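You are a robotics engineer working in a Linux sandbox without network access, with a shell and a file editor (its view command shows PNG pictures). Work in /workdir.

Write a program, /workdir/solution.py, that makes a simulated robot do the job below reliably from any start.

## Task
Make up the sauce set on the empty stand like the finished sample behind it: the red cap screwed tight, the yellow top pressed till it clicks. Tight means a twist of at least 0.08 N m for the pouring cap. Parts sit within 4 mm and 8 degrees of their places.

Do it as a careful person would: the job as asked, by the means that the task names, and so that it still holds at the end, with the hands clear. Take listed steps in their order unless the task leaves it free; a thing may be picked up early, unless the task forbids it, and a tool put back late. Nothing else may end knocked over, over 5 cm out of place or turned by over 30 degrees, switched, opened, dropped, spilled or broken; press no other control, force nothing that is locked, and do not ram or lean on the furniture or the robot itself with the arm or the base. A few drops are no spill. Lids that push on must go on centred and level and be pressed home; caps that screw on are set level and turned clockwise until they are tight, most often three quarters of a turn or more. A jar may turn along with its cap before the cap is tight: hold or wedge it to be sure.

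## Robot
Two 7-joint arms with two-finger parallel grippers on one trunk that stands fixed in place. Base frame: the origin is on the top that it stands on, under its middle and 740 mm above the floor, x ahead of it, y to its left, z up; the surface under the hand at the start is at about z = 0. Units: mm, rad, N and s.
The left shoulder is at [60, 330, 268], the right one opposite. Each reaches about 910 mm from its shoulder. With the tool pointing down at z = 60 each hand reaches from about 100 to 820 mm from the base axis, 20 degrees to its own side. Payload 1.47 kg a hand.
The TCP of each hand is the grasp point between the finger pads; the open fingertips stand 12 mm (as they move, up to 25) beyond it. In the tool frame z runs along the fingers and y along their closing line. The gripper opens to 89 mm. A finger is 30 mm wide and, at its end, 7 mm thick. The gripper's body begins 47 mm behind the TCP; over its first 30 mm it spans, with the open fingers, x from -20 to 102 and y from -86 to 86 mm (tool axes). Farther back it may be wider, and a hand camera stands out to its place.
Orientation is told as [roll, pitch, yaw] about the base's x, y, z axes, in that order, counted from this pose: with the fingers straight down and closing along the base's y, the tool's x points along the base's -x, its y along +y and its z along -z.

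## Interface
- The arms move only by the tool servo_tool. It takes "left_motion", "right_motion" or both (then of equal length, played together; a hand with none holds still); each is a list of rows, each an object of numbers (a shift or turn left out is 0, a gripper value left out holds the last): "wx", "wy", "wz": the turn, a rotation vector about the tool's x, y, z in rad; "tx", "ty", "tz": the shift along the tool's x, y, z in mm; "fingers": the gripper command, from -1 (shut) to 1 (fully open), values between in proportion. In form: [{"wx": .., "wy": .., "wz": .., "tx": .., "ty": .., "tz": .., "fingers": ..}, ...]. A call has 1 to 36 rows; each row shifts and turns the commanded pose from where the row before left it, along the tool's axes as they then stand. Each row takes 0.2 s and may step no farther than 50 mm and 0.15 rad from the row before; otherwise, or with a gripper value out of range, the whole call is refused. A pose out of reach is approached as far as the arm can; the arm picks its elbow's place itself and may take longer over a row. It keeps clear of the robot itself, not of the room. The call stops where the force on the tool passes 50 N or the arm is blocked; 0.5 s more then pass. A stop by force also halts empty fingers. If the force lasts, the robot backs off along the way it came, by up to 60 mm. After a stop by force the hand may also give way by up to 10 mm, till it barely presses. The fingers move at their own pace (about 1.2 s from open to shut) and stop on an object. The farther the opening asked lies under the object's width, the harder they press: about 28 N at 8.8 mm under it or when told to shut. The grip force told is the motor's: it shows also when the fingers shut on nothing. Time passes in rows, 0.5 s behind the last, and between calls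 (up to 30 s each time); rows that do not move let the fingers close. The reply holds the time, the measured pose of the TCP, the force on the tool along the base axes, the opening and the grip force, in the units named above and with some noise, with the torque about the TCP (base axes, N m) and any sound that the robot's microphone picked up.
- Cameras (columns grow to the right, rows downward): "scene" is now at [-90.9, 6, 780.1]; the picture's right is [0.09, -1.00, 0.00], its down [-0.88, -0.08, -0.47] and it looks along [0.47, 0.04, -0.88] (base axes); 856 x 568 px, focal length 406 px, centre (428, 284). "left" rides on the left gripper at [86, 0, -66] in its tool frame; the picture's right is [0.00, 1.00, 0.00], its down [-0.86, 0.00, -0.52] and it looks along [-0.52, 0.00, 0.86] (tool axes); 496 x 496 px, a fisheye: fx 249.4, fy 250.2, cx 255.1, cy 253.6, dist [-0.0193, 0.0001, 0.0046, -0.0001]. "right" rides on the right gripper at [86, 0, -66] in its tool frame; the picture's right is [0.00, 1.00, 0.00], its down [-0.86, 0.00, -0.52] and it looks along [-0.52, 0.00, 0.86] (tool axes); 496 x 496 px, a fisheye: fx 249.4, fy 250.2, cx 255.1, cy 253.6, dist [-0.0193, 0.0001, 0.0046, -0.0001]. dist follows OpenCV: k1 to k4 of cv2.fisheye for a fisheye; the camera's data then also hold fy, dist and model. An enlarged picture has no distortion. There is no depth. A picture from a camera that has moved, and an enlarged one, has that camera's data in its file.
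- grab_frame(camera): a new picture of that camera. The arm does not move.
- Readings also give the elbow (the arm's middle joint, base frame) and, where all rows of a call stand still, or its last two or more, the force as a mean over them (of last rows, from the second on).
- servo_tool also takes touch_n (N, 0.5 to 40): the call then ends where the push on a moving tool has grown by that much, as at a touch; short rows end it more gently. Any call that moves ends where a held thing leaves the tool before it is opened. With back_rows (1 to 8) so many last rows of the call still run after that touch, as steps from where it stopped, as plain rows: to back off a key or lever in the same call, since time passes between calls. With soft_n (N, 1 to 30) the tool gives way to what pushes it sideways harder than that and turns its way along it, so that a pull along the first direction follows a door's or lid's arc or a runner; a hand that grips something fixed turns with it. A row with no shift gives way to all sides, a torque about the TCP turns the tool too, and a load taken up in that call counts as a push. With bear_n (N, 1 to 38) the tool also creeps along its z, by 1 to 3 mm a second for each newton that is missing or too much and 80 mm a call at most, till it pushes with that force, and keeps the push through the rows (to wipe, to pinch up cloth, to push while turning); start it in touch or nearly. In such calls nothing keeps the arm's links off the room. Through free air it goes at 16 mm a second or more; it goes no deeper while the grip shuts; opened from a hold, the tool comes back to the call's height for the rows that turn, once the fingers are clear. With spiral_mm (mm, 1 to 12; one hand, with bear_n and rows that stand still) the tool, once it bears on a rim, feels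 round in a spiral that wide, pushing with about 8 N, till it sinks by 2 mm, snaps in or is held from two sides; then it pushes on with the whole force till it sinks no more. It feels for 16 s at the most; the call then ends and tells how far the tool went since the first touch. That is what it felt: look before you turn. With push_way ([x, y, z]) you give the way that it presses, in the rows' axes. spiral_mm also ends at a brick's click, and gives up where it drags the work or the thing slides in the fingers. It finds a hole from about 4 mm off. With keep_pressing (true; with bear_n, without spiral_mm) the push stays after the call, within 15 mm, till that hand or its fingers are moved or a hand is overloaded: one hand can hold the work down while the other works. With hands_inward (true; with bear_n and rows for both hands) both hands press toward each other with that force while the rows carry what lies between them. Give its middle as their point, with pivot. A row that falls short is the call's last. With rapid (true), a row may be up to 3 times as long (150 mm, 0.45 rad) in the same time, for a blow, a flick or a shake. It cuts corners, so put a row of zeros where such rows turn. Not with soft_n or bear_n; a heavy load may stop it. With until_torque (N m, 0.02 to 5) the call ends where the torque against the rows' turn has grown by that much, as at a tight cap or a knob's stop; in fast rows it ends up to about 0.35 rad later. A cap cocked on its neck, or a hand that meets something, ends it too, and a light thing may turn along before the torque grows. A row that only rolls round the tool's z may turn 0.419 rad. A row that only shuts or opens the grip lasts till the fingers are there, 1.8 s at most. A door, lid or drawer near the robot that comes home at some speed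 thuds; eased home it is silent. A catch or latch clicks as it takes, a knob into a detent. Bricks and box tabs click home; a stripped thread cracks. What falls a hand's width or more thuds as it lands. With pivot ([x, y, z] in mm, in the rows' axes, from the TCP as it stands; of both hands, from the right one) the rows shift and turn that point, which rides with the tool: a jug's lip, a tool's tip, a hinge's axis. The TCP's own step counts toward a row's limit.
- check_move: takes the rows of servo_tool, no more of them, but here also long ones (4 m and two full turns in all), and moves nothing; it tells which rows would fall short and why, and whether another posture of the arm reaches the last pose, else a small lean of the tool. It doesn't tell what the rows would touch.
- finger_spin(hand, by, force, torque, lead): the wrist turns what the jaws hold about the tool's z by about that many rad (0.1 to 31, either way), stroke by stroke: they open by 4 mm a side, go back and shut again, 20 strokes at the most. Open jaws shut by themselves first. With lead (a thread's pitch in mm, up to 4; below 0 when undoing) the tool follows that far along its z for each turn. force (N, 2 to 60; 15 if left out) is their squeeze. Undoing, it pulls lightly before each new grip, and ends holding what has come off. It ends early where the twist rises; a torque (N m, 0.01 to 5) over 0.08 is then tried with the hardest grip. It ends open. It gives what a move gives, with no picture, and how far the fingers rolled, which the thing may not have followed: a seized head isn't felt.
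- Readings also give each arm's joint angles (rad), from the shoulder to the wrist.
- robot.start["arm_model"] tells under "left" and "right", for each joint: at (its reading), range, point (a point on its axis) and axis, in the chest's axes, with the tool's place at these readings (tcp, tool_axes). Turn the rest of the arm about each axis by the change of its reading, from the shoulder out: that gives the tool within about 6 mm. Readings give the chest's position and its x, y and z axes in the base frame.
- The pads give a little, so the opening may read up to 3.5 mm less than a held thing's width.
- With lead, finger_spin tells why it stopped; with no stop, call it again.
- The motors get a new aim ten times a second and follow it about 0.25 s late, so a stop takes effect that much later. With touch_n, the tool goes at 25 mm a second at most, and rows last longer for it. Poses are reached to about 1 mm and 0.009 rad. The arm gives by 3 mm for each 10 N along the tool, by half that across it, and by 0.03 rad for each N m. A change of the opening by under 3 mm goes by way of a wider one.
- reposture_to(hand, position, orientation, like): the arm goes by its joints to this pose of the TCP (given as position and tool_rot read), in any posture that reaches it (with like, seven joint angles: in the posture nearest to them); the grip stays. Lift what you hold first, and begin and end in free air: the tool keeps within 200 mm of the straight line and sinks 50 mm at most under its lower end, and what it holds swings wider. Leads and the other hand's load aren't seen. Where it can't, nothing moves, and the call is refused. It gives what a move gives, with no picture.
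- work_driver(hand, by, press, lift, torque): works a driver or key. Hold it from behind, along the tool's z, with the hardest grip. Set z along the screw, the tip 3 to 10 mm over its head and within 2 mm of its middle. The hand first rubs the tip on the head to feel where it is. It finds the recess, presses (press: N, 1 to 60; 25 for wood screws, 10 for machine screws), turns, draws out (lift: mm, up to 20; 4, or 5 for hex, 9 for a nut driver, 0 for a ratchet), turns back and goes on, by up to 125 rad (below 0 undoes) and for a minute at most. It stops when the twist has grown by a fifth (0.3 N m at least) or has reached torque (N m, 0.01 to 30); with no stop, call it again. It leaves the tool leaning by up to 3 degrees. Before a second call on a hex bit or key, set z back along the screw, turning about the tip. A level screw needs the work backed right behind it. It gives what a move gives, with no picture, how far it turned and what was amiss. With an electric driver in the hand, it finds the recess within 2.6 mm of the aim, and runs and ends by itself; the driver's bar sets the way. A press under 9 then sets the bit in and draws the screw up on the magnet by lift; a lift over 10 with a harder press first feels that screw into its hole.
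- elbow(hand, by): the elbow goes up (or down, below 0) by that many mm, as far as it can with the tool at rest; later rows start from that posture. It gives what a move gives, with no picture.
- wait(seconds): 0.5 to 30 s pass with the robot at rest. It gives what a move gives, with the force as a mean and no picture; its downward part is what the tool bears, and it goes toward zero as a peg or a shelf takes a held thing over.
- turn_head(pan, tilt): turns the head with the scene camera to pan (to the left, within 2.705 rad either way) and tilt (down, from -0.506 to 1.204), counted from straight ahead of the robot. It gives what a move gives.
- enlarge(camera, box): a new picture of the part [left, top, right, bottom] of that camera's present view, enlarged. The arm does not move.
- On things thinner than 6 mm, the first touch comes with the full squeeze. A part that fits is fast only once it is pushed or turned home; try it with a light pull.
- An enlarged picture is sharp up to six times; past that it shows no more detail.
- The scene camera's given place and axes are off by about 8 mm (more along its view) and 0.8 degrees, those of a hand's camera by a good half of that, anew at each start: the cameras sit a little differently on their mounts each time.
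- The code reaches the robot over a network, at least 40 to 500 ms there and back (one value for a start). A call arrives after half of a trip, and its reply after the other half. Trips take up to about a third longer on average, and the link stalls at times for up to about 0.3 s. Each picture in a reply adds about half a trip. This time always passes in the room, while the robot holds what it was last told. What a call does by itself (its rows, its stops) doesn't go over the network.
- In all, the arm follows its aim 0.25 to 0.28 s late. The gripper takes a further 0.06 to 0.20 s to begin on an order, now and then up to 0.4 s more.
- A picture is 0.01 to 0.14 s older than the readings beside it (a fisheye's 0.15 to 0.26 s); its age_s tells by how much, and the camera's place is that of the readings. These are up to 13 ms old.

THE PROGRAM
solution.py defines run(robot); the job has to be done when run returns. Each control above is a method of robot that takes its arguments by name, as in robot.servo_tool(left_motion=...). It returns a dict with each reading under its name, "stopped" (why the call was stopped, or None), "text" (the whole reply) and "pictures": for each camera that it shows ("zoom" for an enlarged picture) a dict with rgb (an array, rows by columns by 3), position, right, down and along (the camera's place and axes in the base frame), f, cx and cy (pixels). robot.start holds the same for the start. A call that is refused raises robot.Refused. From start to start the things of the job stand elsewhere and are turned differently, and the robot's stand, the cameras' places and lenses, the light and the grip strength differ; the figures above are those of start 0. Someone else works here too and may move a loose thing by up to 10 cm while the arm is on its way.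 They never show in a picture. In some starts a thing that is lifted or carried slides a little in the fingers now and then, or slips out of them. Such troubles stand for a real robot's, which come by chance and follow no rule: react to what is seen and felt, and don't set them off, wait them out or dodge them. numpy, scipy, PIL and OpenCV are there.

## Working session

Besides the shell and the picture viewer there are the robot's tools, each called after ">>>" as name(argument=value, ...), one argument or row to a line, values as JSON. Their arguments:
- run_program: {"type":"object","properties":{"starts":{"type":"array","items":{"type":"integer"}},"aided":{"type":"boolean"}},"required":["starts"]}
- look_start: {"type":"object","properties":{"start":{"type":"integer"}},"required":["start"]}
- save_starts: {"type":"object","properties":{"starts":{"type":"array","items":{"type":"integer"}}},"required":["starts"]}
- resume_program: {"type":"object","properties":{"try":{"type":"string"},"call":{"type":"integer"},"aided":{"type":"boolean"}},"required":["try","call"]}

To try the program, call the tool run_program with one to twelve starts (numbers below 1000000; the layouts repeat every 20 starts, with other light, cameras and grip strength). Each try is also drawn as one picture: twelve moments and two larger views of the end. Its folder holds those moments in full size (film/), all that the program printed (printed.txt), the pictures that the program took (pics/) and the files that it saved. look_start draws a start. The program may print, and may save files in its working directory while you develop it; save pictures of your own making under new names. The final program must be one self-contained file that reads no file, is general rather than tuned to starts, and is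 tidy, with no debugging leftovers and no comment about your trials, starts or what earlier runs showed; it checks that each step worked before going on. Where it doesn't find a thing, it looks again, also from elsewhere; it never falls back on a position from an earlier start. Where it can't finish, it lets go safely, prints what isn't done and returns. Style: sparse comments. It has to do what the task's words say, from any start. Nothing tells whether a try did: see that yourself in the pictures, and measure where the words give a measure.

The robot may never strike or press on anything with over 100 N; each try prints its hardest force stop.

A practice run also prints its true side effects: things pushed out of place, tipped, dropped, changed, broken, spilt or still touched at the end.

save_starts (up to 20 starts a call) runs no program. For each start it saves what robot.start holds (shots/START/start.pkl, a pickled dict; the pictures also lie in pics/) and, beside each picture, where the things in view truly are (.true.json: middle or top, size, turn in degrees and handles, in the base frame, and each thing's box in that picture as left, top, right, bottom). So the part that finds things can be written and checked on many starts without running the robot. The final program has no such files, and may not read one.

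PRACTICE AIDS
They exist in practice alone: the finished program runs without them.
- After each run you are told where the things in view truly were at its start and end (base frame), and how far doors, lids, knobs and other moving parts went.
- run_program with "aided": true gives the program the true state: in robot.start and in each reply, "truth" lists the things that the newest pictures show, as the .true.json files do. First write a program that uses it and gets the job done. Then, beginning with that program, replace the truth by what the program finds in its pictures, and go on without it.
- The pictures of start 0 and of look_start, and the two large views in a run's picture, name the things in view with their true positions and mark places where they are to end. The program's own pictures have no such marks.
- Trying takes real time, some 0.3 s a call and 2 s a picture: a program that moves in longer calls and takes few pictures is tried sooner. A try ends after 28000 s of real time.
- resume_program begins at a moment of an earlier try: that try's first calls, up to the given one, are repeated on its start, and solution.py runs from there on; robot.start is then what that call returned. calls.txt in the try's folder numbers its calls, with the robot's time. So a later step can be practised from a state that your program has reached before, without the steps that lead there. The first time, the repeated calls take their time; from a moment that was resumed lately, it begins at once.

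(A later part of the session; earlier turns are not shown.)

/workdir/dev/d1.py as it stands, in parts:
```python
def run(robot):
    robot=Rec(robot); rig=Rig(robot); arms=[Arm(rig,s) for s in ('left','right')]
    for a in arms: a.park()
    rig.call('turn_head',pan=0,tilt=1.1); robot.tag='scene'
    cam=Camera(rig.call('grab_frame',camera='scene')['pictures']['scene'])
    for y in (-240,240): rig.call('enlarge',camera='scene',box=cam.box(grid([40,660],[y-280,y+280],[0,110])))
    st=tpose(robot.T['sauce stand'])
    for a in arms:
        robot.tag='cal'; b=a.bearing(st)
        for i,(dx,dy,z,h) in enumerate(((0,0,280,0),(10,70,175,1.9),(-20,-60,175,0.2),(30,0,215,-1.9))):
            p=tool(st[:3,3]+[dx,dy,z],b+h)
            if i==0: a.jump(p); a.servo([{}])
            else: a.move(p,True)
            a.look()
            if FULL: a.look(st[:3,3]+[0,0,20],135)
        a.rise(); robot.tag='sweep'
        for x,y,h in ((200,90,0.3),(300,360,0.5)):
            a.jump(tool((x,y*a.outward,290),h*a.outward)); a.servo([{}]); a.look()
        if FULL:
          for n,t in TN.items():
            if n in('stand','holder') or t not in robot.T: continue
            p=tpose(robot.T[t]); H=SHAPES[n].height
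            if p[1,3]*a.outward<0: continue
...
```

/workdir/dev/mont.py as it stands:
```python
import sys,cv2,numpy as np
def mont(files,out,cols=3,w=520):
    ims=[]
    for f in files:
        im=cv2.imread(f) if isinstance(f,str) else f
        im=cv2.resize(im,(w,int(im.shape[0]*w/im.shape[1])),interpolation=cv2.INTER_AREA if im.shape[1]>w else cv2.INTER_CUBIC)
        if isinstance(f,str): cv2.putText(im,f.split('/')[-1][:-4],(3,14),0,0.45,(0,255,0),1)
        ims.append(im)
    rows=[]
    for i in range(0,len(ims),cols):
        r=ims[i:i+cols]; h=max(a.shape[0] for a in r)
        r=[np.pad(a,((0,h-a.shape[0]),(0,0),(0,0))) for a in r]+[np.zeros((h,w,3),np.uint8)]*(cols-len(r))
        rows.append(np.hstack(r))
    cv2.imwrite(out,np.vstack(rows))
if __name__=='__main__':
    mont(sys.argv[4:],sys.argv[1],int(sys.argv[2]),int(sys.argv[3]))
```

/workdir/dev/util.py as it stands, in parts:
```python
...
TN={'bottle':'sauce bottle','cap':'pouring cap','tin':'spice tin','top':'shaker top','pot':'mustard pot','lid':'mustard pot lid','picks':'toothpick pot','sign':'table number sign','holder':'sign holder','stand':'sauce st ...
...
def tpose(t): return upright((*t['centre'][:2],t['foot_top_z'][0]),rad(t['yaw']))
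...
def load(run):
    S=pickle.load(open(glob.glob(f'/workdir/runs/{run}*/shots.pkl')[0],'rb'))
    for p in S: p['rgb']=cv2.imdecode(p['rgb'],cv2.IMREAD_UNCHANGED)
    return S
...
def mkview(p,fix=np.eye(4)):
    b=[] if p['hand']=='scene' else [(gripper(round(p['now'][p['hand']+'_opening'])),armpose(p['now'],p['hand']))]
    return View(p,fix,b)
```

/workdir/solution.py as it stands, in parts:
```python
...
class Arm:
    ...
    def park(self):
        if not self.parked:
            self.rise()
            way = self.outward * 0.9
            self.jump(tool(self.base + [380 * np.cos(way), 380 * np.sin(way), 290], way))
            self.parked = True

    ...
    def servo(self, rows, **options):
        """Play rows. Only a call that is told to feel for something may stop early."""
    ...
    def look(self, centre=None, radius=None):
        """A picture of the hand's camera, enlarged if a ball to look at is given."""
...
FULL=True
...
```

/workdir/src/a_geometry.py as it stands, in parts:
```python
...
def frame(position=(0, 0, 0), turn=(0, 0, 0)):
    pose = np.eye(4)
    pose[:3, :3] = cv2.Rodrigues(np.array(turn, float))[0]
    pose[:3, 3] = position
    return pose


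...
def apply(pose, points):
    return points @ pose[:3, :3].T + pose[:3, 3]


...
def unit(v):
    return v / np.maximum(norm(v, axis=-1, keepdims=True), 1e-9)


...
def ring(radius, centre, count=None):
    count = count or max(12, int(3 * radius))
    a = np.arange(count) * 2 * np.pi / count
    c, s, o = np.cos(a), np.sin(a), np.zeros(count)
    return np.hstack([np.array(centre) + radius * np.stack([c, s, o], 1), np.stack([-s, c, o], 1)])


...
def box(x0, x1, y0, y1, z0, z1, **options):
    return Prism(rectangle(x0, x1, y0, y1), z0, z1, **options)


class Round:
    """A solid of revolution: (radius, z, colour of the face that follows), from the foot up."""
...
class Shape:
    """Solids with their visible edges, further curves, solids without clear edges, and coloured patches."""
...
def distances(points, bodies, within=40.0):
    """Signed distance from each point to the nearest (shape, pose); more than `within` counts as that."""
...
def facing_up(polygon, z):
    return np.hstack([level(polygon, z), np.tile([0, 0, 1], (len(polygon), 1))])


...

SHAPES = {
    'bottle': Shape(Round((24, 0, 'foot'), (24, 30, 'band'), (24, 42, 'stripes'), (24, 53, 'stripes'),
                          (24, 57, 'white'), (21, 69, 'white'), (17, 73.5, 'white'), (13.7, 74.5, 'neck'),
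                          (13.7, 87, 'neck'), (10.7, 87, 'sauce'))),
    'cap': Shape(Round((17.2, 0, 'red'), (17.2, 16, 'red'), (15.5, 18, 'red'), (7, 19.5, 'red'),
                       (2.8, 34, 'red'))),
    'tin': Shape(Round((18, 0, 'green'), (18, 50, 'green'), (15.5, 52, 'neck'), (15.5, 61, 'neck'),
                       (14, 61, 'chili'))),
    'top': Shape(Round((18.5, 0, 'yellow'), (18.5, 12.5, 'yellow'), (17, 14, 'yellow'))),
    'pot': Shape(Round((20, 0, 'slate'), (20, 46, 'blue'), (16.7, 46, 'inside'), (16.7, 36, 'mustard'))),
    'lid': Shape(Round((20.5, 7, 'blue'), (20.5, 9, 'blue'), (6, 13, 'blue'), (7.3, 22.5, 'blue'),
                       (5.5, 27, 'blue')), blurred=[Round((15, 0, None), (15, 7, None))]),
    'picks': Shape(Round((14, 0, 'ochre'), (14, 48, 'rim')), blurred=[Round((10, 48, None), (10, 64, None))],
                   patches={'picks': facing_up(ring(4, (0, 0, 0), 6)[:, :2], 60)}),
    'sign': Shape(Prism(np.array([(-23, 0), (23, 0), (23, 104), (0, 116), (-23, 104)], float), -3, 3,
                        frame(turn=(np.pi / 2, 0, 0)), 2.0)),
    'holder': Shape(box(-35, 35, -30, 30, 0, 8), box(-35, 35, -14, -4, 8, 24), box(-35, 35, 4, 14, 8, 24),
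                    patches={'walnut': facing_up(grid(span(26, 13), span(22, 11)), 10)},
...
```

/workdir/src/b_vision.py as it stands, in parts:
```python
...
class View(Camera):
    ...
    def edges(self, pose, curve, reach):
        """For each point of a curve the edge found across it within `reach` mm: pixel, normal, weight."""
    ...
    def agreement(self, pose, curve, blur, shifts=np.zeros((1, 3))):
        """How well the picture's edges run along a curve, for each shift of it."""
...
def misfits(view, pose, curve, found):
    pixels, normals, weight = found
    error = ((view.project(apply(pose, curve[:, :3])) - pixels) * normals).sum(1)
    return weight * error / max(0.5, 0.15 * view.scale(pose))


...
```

View /workdir/dev/m.png

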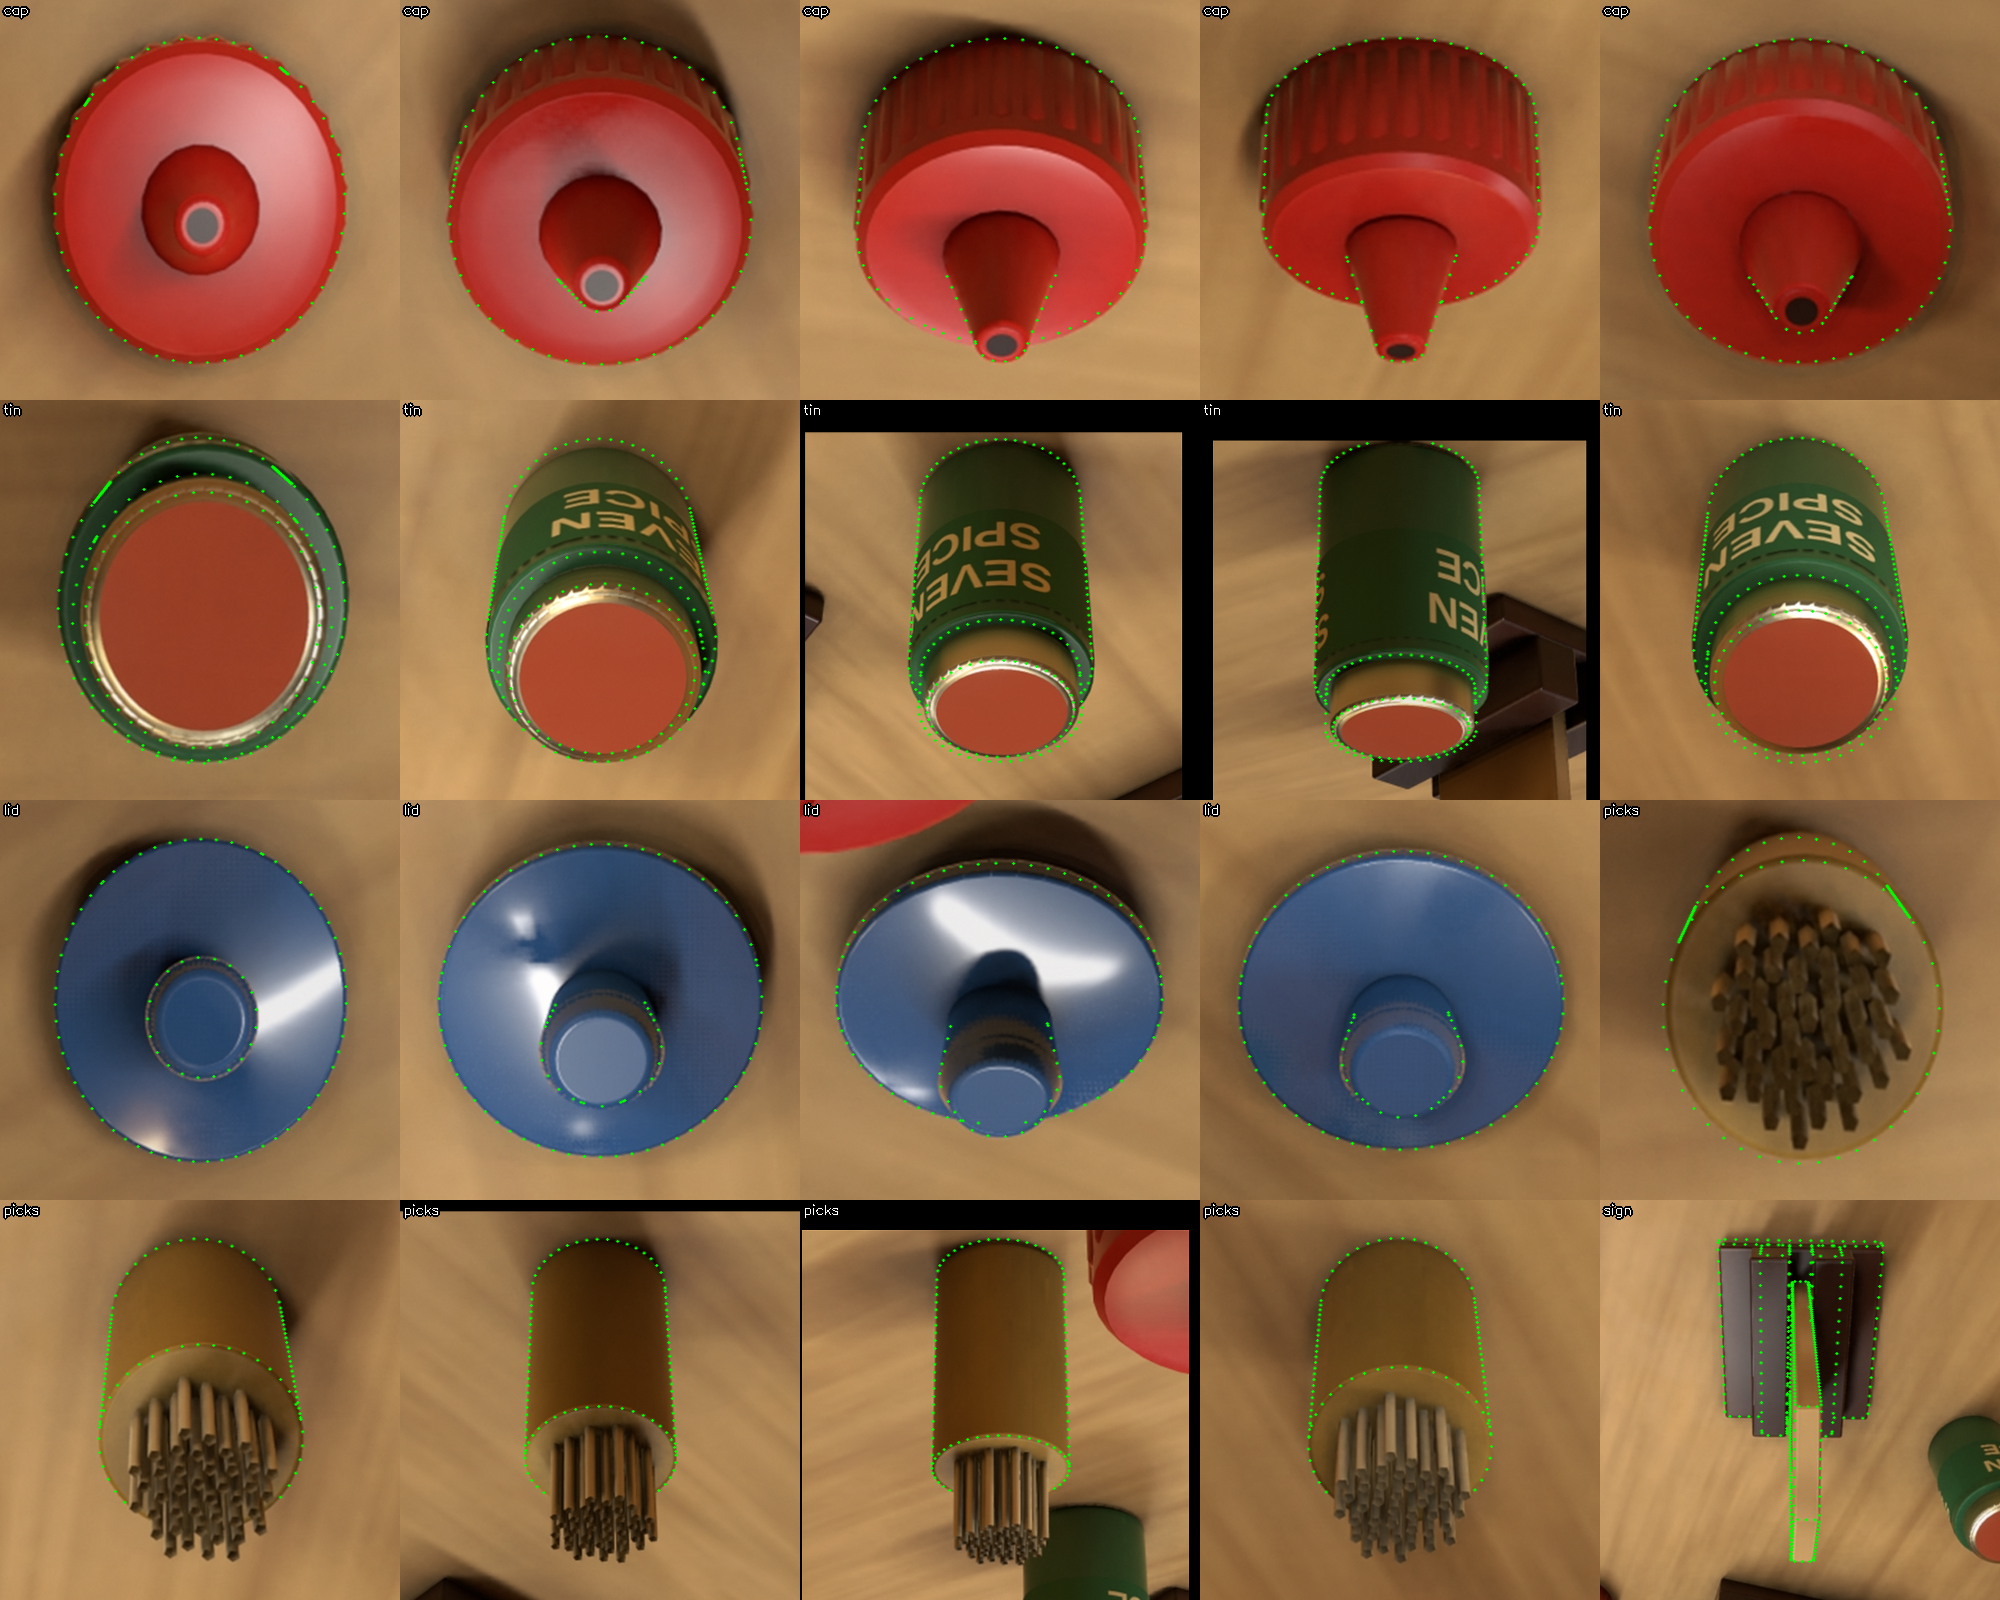

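View /workdir/dev/m2.png

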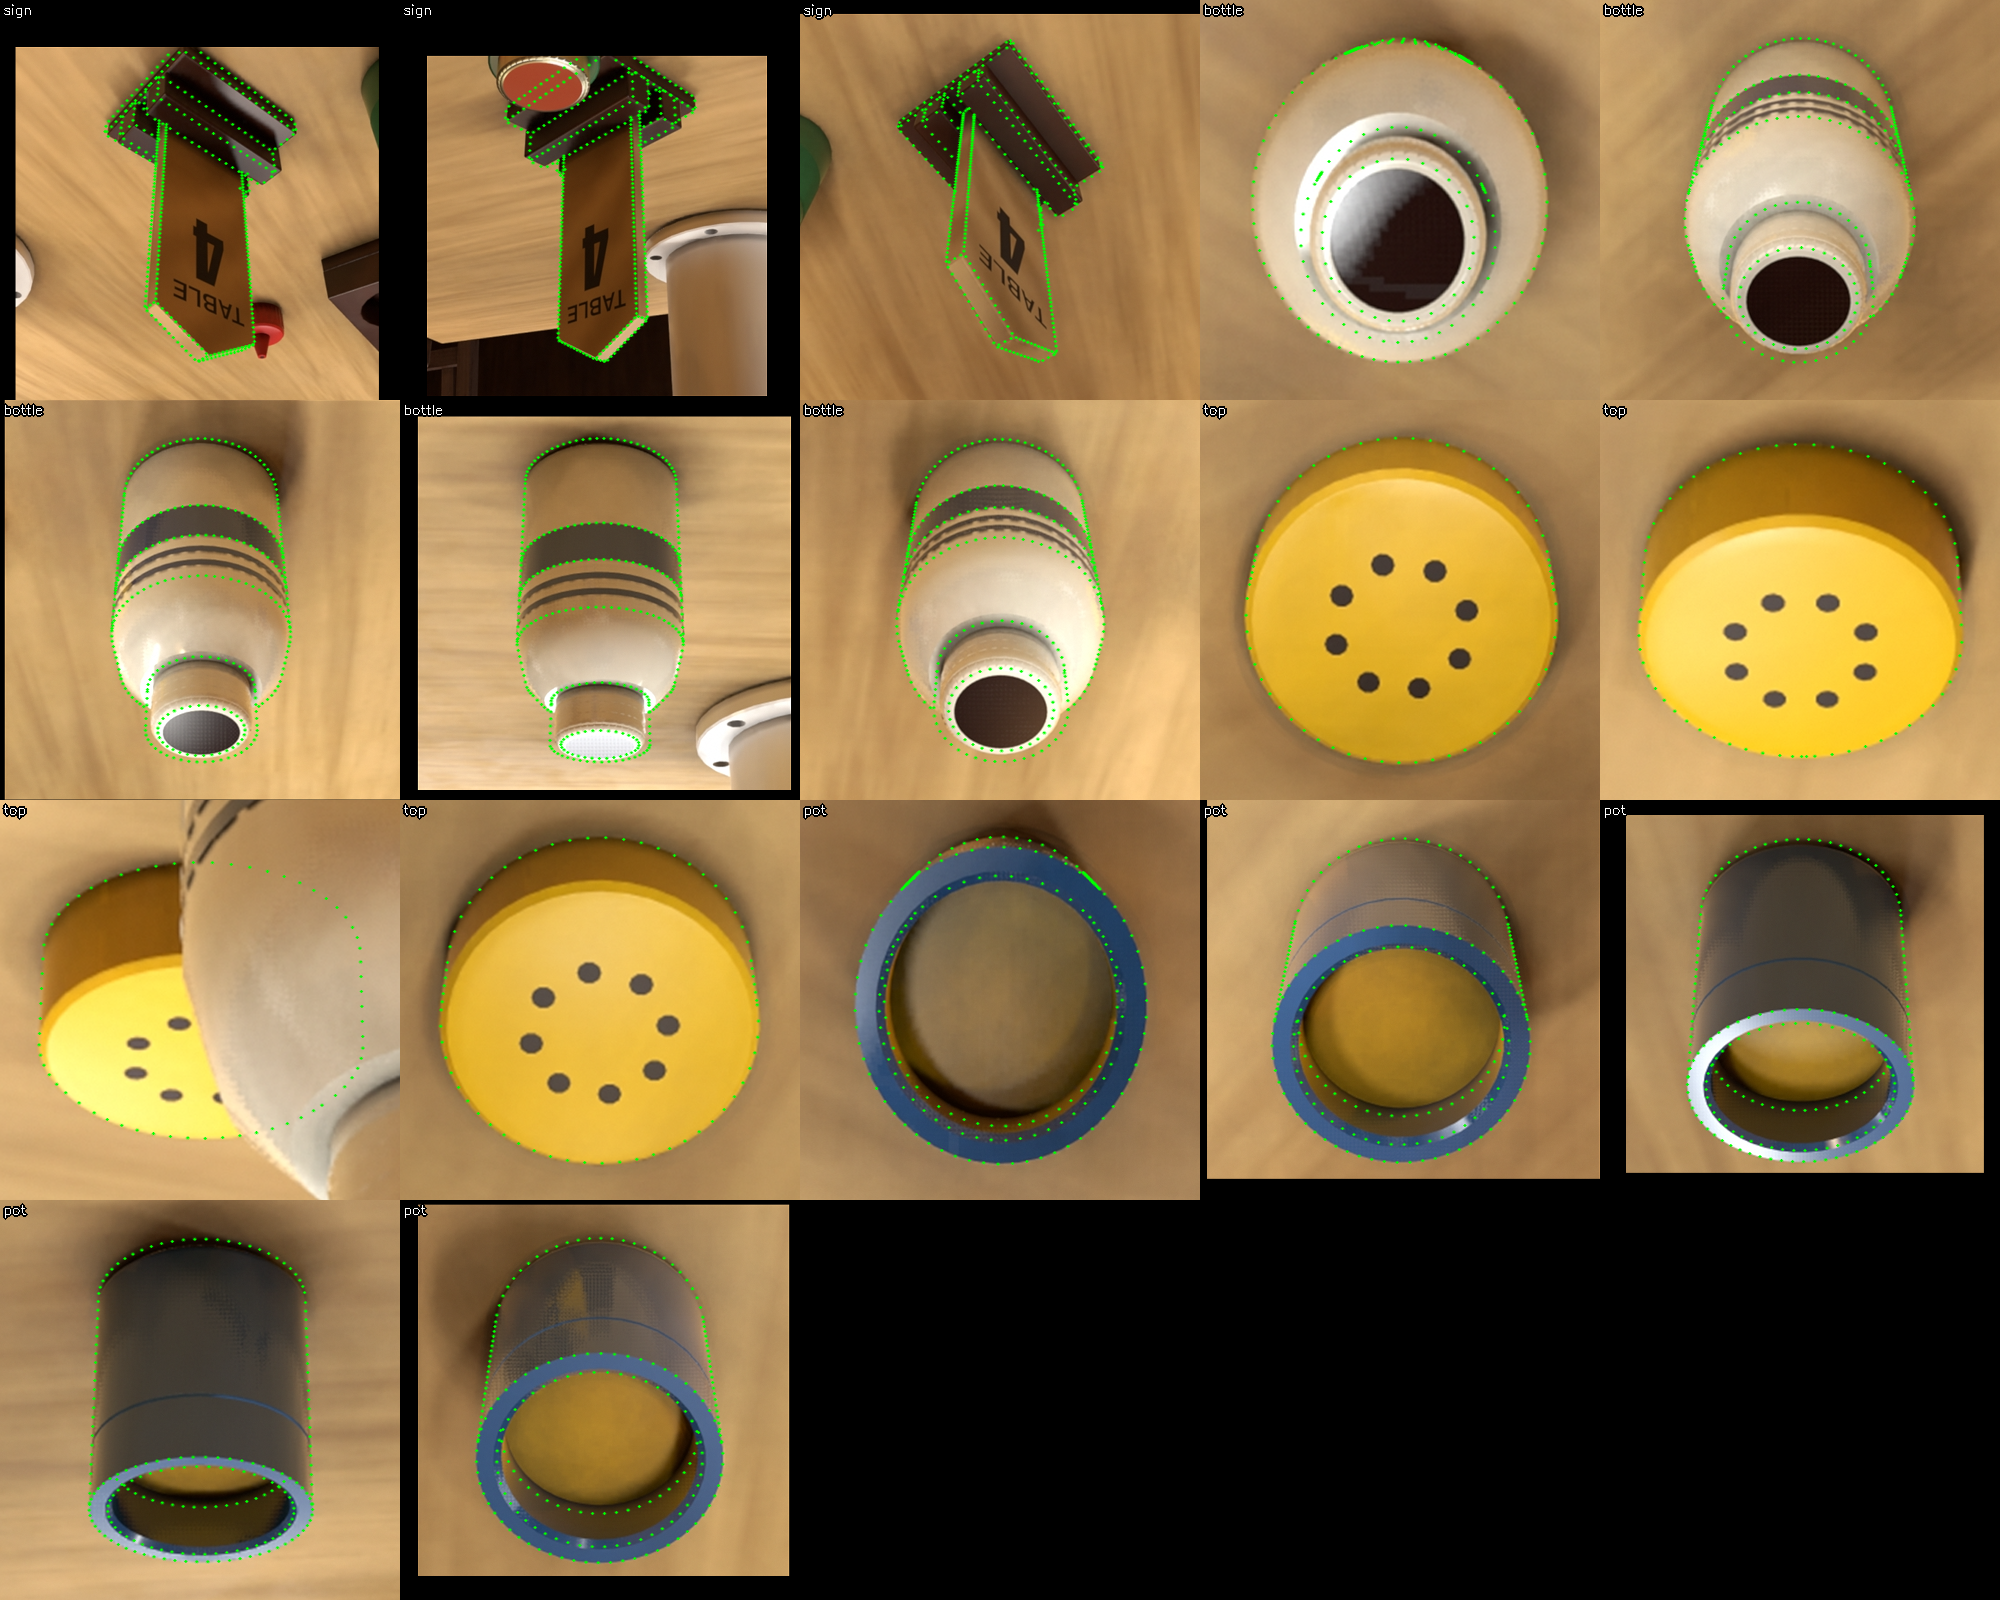

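```bash
cd /workdir && cat > dev/t5.py <<'E'
from util import *
S=load('016'); T=S[-1]['truth']; FIX=pickle.load(open('dev/fix_016.pkl','rb'))
def rings(n,R0):
    vs=[mkview(p,FIX[p['hand']]) for p in S if p['tag']==n]; tp=tpose(T[TN[n]]); sh=SHAPES[n]
    if n=='top': del vs[2]
    R=np.array(R0,float); k=len(R); x=np.r_[R.ravel(),np.zeros(2),np.zeros(2*len(vs))]
    def cur(x,i,j):
        r,z=x[2*j:2*j+2]; c=ring(r,(0,0,z),72); return c
    def pose(x,i): return frame((*(x[2*k:2*k+2]+x[2*k+2+2*i:2*k+4+2*i]),0))@tp
    for reach in (1.2,.8,.5,.4):
        obs=[]
        for i,v in enumerate(vs):
            for j in range(k):
                c=cur(x,i,j); pts=apply(pose(x,i),c[:,:3]); steps=np.arange(2.5,90,1.5)
                free=distances(pts[:,None]+unit(v.eye-pts)[:,None]*steps[:,None],[(sh,pose(x,i))],1).min(1)>-0.1
                if free.sum()>5: obs.append((i,j,free,v.edges(pose(x,i),c[free],reach)))
        f=lambda x:np.concatenate([misfits(vs[i],pose(x,i),cur(x,i,j)[fr],fo) for i,j,fr,fo in obs]+[x[2*k+2:]*25,(x[:2*k]-R.ravel())*.3])
        x=least_squares(f,x,loss='soft_l1',f_scale=1).x
    print(n,x[2*k:2*k+2]); 
    for j in range(k):
        print('   ',R[j],x[2*j:2*j+2],np.round([vs[i].agreement(pose(x,i),cur(x,i,j)[fr],.25)[0] for i,jj,fr,fo in obs if jj==j],2))
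SHAPES['bottle']=Shape(Round((24,0,'a'),(24,57,'a'),(21,69,'a'),(17,73.5,'a'),(12.5,74.5,'a'),(12.5,87,'a')))
SHAPES['tin']=Shape(Round((18,0,'a'),(18,50,'a'),(15,52,'a'),(15,60,'a')))
SHAPES['pot']=Shape(Round((20,0,'a'),(20,46,'a'),(16.7,46,'a'),(16.7,30,'a')))
rings('bottle',[(23.5,0),(24,30),(24,42),(24,46),(24,48),(24,51),(24,53),(12.7,74.5),(10,87),(12.5,86.5)])
rings('tin',[(17.6,0),(18,22),(13,60.5),(15,60),(15,53),(17.5,52)])
rings('pot',[(19,0),(20,33),(20,46),(16.7,46),(16,35)])
rings('cap',[(17.2,0),(15.7,18),(7,19.5),(1.9,34),(17,16)])
rings('top',[(18.5,0),(17.3,14),(18.5,13)])
rings('lid',[(20.5,7),(20.3,9),(5.3,27)])
rings('picks',[(14,0),(14,48),(13.5,48)])
E
python3 dev/t5.py
```

```text
bottle [0.04 0.24]
    [23.5  0. ] [22.79 -0.71] [0.76 0.9  0.74]
    [24. 30.] [24.02 30.15] [0.94 0.82 0.95 0.96 0.88]
    [24. 42.] [23.84 42.08] [0.58 0.82 0.84 0.72]
    [24. 46.] [24.03 46.2 ] [0.92 0.71 0.87 0.89 0.82]
    [24. 48.] [23.9  48.18] [0.   0.57 0.8  0.74 0.68]
    [24. 51.] [24.05 51.25] [0.91 0.75 0.87 0.88 0.83]
    [24. 53.] [23.89 53.19] [0.   0.74 0.81 0.75 0.79]
    [12.7 74.5] [12.27 74.23] [0.93 0.76 0.78 0.9  0.76]
    [10. 87.] [ 9.38 87.72] [0.96 0.99 0.99 0.53 0.99]
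    [12.5 86.5] [12.38 86.38] [0.89 0.61 0.73 0.72 0.65]
tin [ 0.29 -0.33]
    [17.6  0. ] [17.35 -0.06] [0.78 0.77 0.68 0.89]
    [18. 22.] [18.24 23.51] [0.77 0.81 0.64 0.48 0.75]
    [13.  60.5] [13.11 61.03] [0.71 0.77 0.86 0.65 0.7 ]
    [15. 60.] [14.75 60.61] [0.94 0.84 0.83 0.87 0.84]
    [15. 53.] [14.61 52.34] [0.76 0.74 0.81 0.72]
    [17.5 52. ] [18.02 52.44] [0.95 0.87 0.83 0.77 0.86]
pot [ 0.13 -0.29]
    [19.  0.] [19.12 -0.22] [0.8  0.78 0.63]
    [20. 33.] [20.04 33.82] [0.84 0.77 0.81 0.84 0.76]
    [20. 46.] [19.97 46.47] [0.97 0.98 0.98 0.97 0.98]
    [16.7 46. ] [17.14 46.5 ] [0.65 0.64 0.89 0.94 0.74]
    [16. 35.] [16.03 34.69] [0.84 0.84 0.67 0.64 0.8 ]
cap [ 0.57 -0.74]
    [17.2  0. ] [17.26  0.18] [0.84 0.77 0.82 0.91 0.9 ]
    [15.7 18. ] [16.02 18.55] [0.78 0.76 0.86 0.78 0.7 ]
    [ 7.  19.5] [ 6.92 19.04] [0.95 0.95 0.89 0.87 0.78]
    [ 1.9 34. ] [ 1.76 34.33] [0.96 0.96 0.97 0.91 0.96]
    [17. 16.] [17.21 17.09] [0.94 0.94 0.93 0.92 0.93]
top [-0.1  0. ]
    [18.5  0. ] [18.54  0.4 ] [0.94 0.89 0.9 ]
    [17.3 14. ] [17.75 14.11] [0.89 0.91 0.91]
    [18.5 13. ] [18.59 12.85] [0.97 0.97 0.97]
lid [-0.1  -0.69]
    [20.5  7. ] [20.52  9.68] [0.97 0.97 0.95 0.98]
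    [20.3  9. ] [20.52  9.68] [0.97 0.97 0.95 0.98]
    [ 5.3 27. ] [ 5.48 27.67] [0.6  0.9  0.77 0.53]
picks [ 0.36 -0.37]
    [14.  0.] [13.95  0.66] [0.85 0.72 0.71 0.8  0.77]
    [14. 48.] [14.07 48.  ] [0.8  0.73 0.71 0.72 0.68]
    [13.5 48. ] [13.9  48.75] [0.77 0.73 0.77 0.79 0.52]
```

```bash
cd /workdir && python3 - <<'E'
s=open('src/a_geometry.py').read()
old=s[s.index("SHAPES = {"):s.index("    'sign': Shape(")]
new='''SHAPES = {
    'bottle': Shape(Round((23, 0, 'foot'), (24, 1.5, 'foot'), (24, 30, 'band'), (24, 42, 'stripes'),
                          (24, 57, 'stripes'), (23, 63, 'stripes'), (21, 69, 'stripes'), (17, 73.5, 'stripes'),
                          (12.4, 74.2, 'neck'), (12.4, 86.4, 'neck'), (9.4, 87.2, 'sauce'))),
    'cap': Shape(Round((17.2, 0, 'red'), (17.2, 16.8, 'red'), (16, 18.2, 'red'), (7, 18.8, 'red'), (2.8, 34, 'red')),
                 curves=[ring(17.2, (0, 0, 16.8)), ring(7, (0, 0, 18.8)), ring(1.75, (0, 0, 34))]),
    'tin': Shape(Round((17.3, 0, 'green'), (18, 1, 'green'), (18, 52, 'shoulder'), (14.6, 52.2, 'neck'),
                       (14.8, 60.3, 'rim'), (13.1, 60.8, 'chili'))),
    'top': Shape(Round((18.5, 0, 'yellow'), (18.5, 12.7, 'yellow'), (17.6, 14, 'yellow')),
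                 curves=[ring(17.6, (0, 0, 14))]),
    'pot': Shape(Round((19.1, 0, 'slate'), (20, 1, 'slate'), (20, 46, 'blue'), (17, 46, 'inside'),
                       (16, 34.5, 'mustard'))),
    'lid': Shape(Round((20.3, 7.3, 'blue'), (20.5, 9.3, 'blue'), (6, 13, 'blue'), (7.3, 22.5, 'blue'),
                       (5.5, 27, 'blue')), blurred=[Round((15, 0, None), (15, 7, None))]),
    'picks': Shape(Round((14, 0, 'ochre'), (14, 48, 'rim')), blurred=[Round((10, 48, None), (10, 64, None))],
                   patches={'picks': facing_up(ring(4, (0, 0, 0), 6)[:, :2], 60)}),
'''
s=s.replace(old,new).replace("box(-35, 35, -14, -4, 8, 24), box(-35, 35, 4, 14, 8, 24)","box(-35, 35, -18, -4, 8, 24), box(-35, 35, 4, 18, 8, 24)")
open('src/a_geometry.py','w').write(s)
s=open('dev/d1.py').read()
s=s.replace("    for a in arms: a.park()\n","    robot.tag='park'\n    for a in arms: a.park(); a.servo([{}]); a.look()\n")
s=s.replace("            if FULL: a.look(st[:3,3]+[0,0,20],135)","            a.look(st[:3,3]+[0,0,20],135)")
open('dev/d1.py','w').write(s)
E
(cat src/*.py dev/rec.py; echo FULL=False; cat dev/d1.py) > solution.py; python3 -c "import solution"
```

```text
(no output)
```

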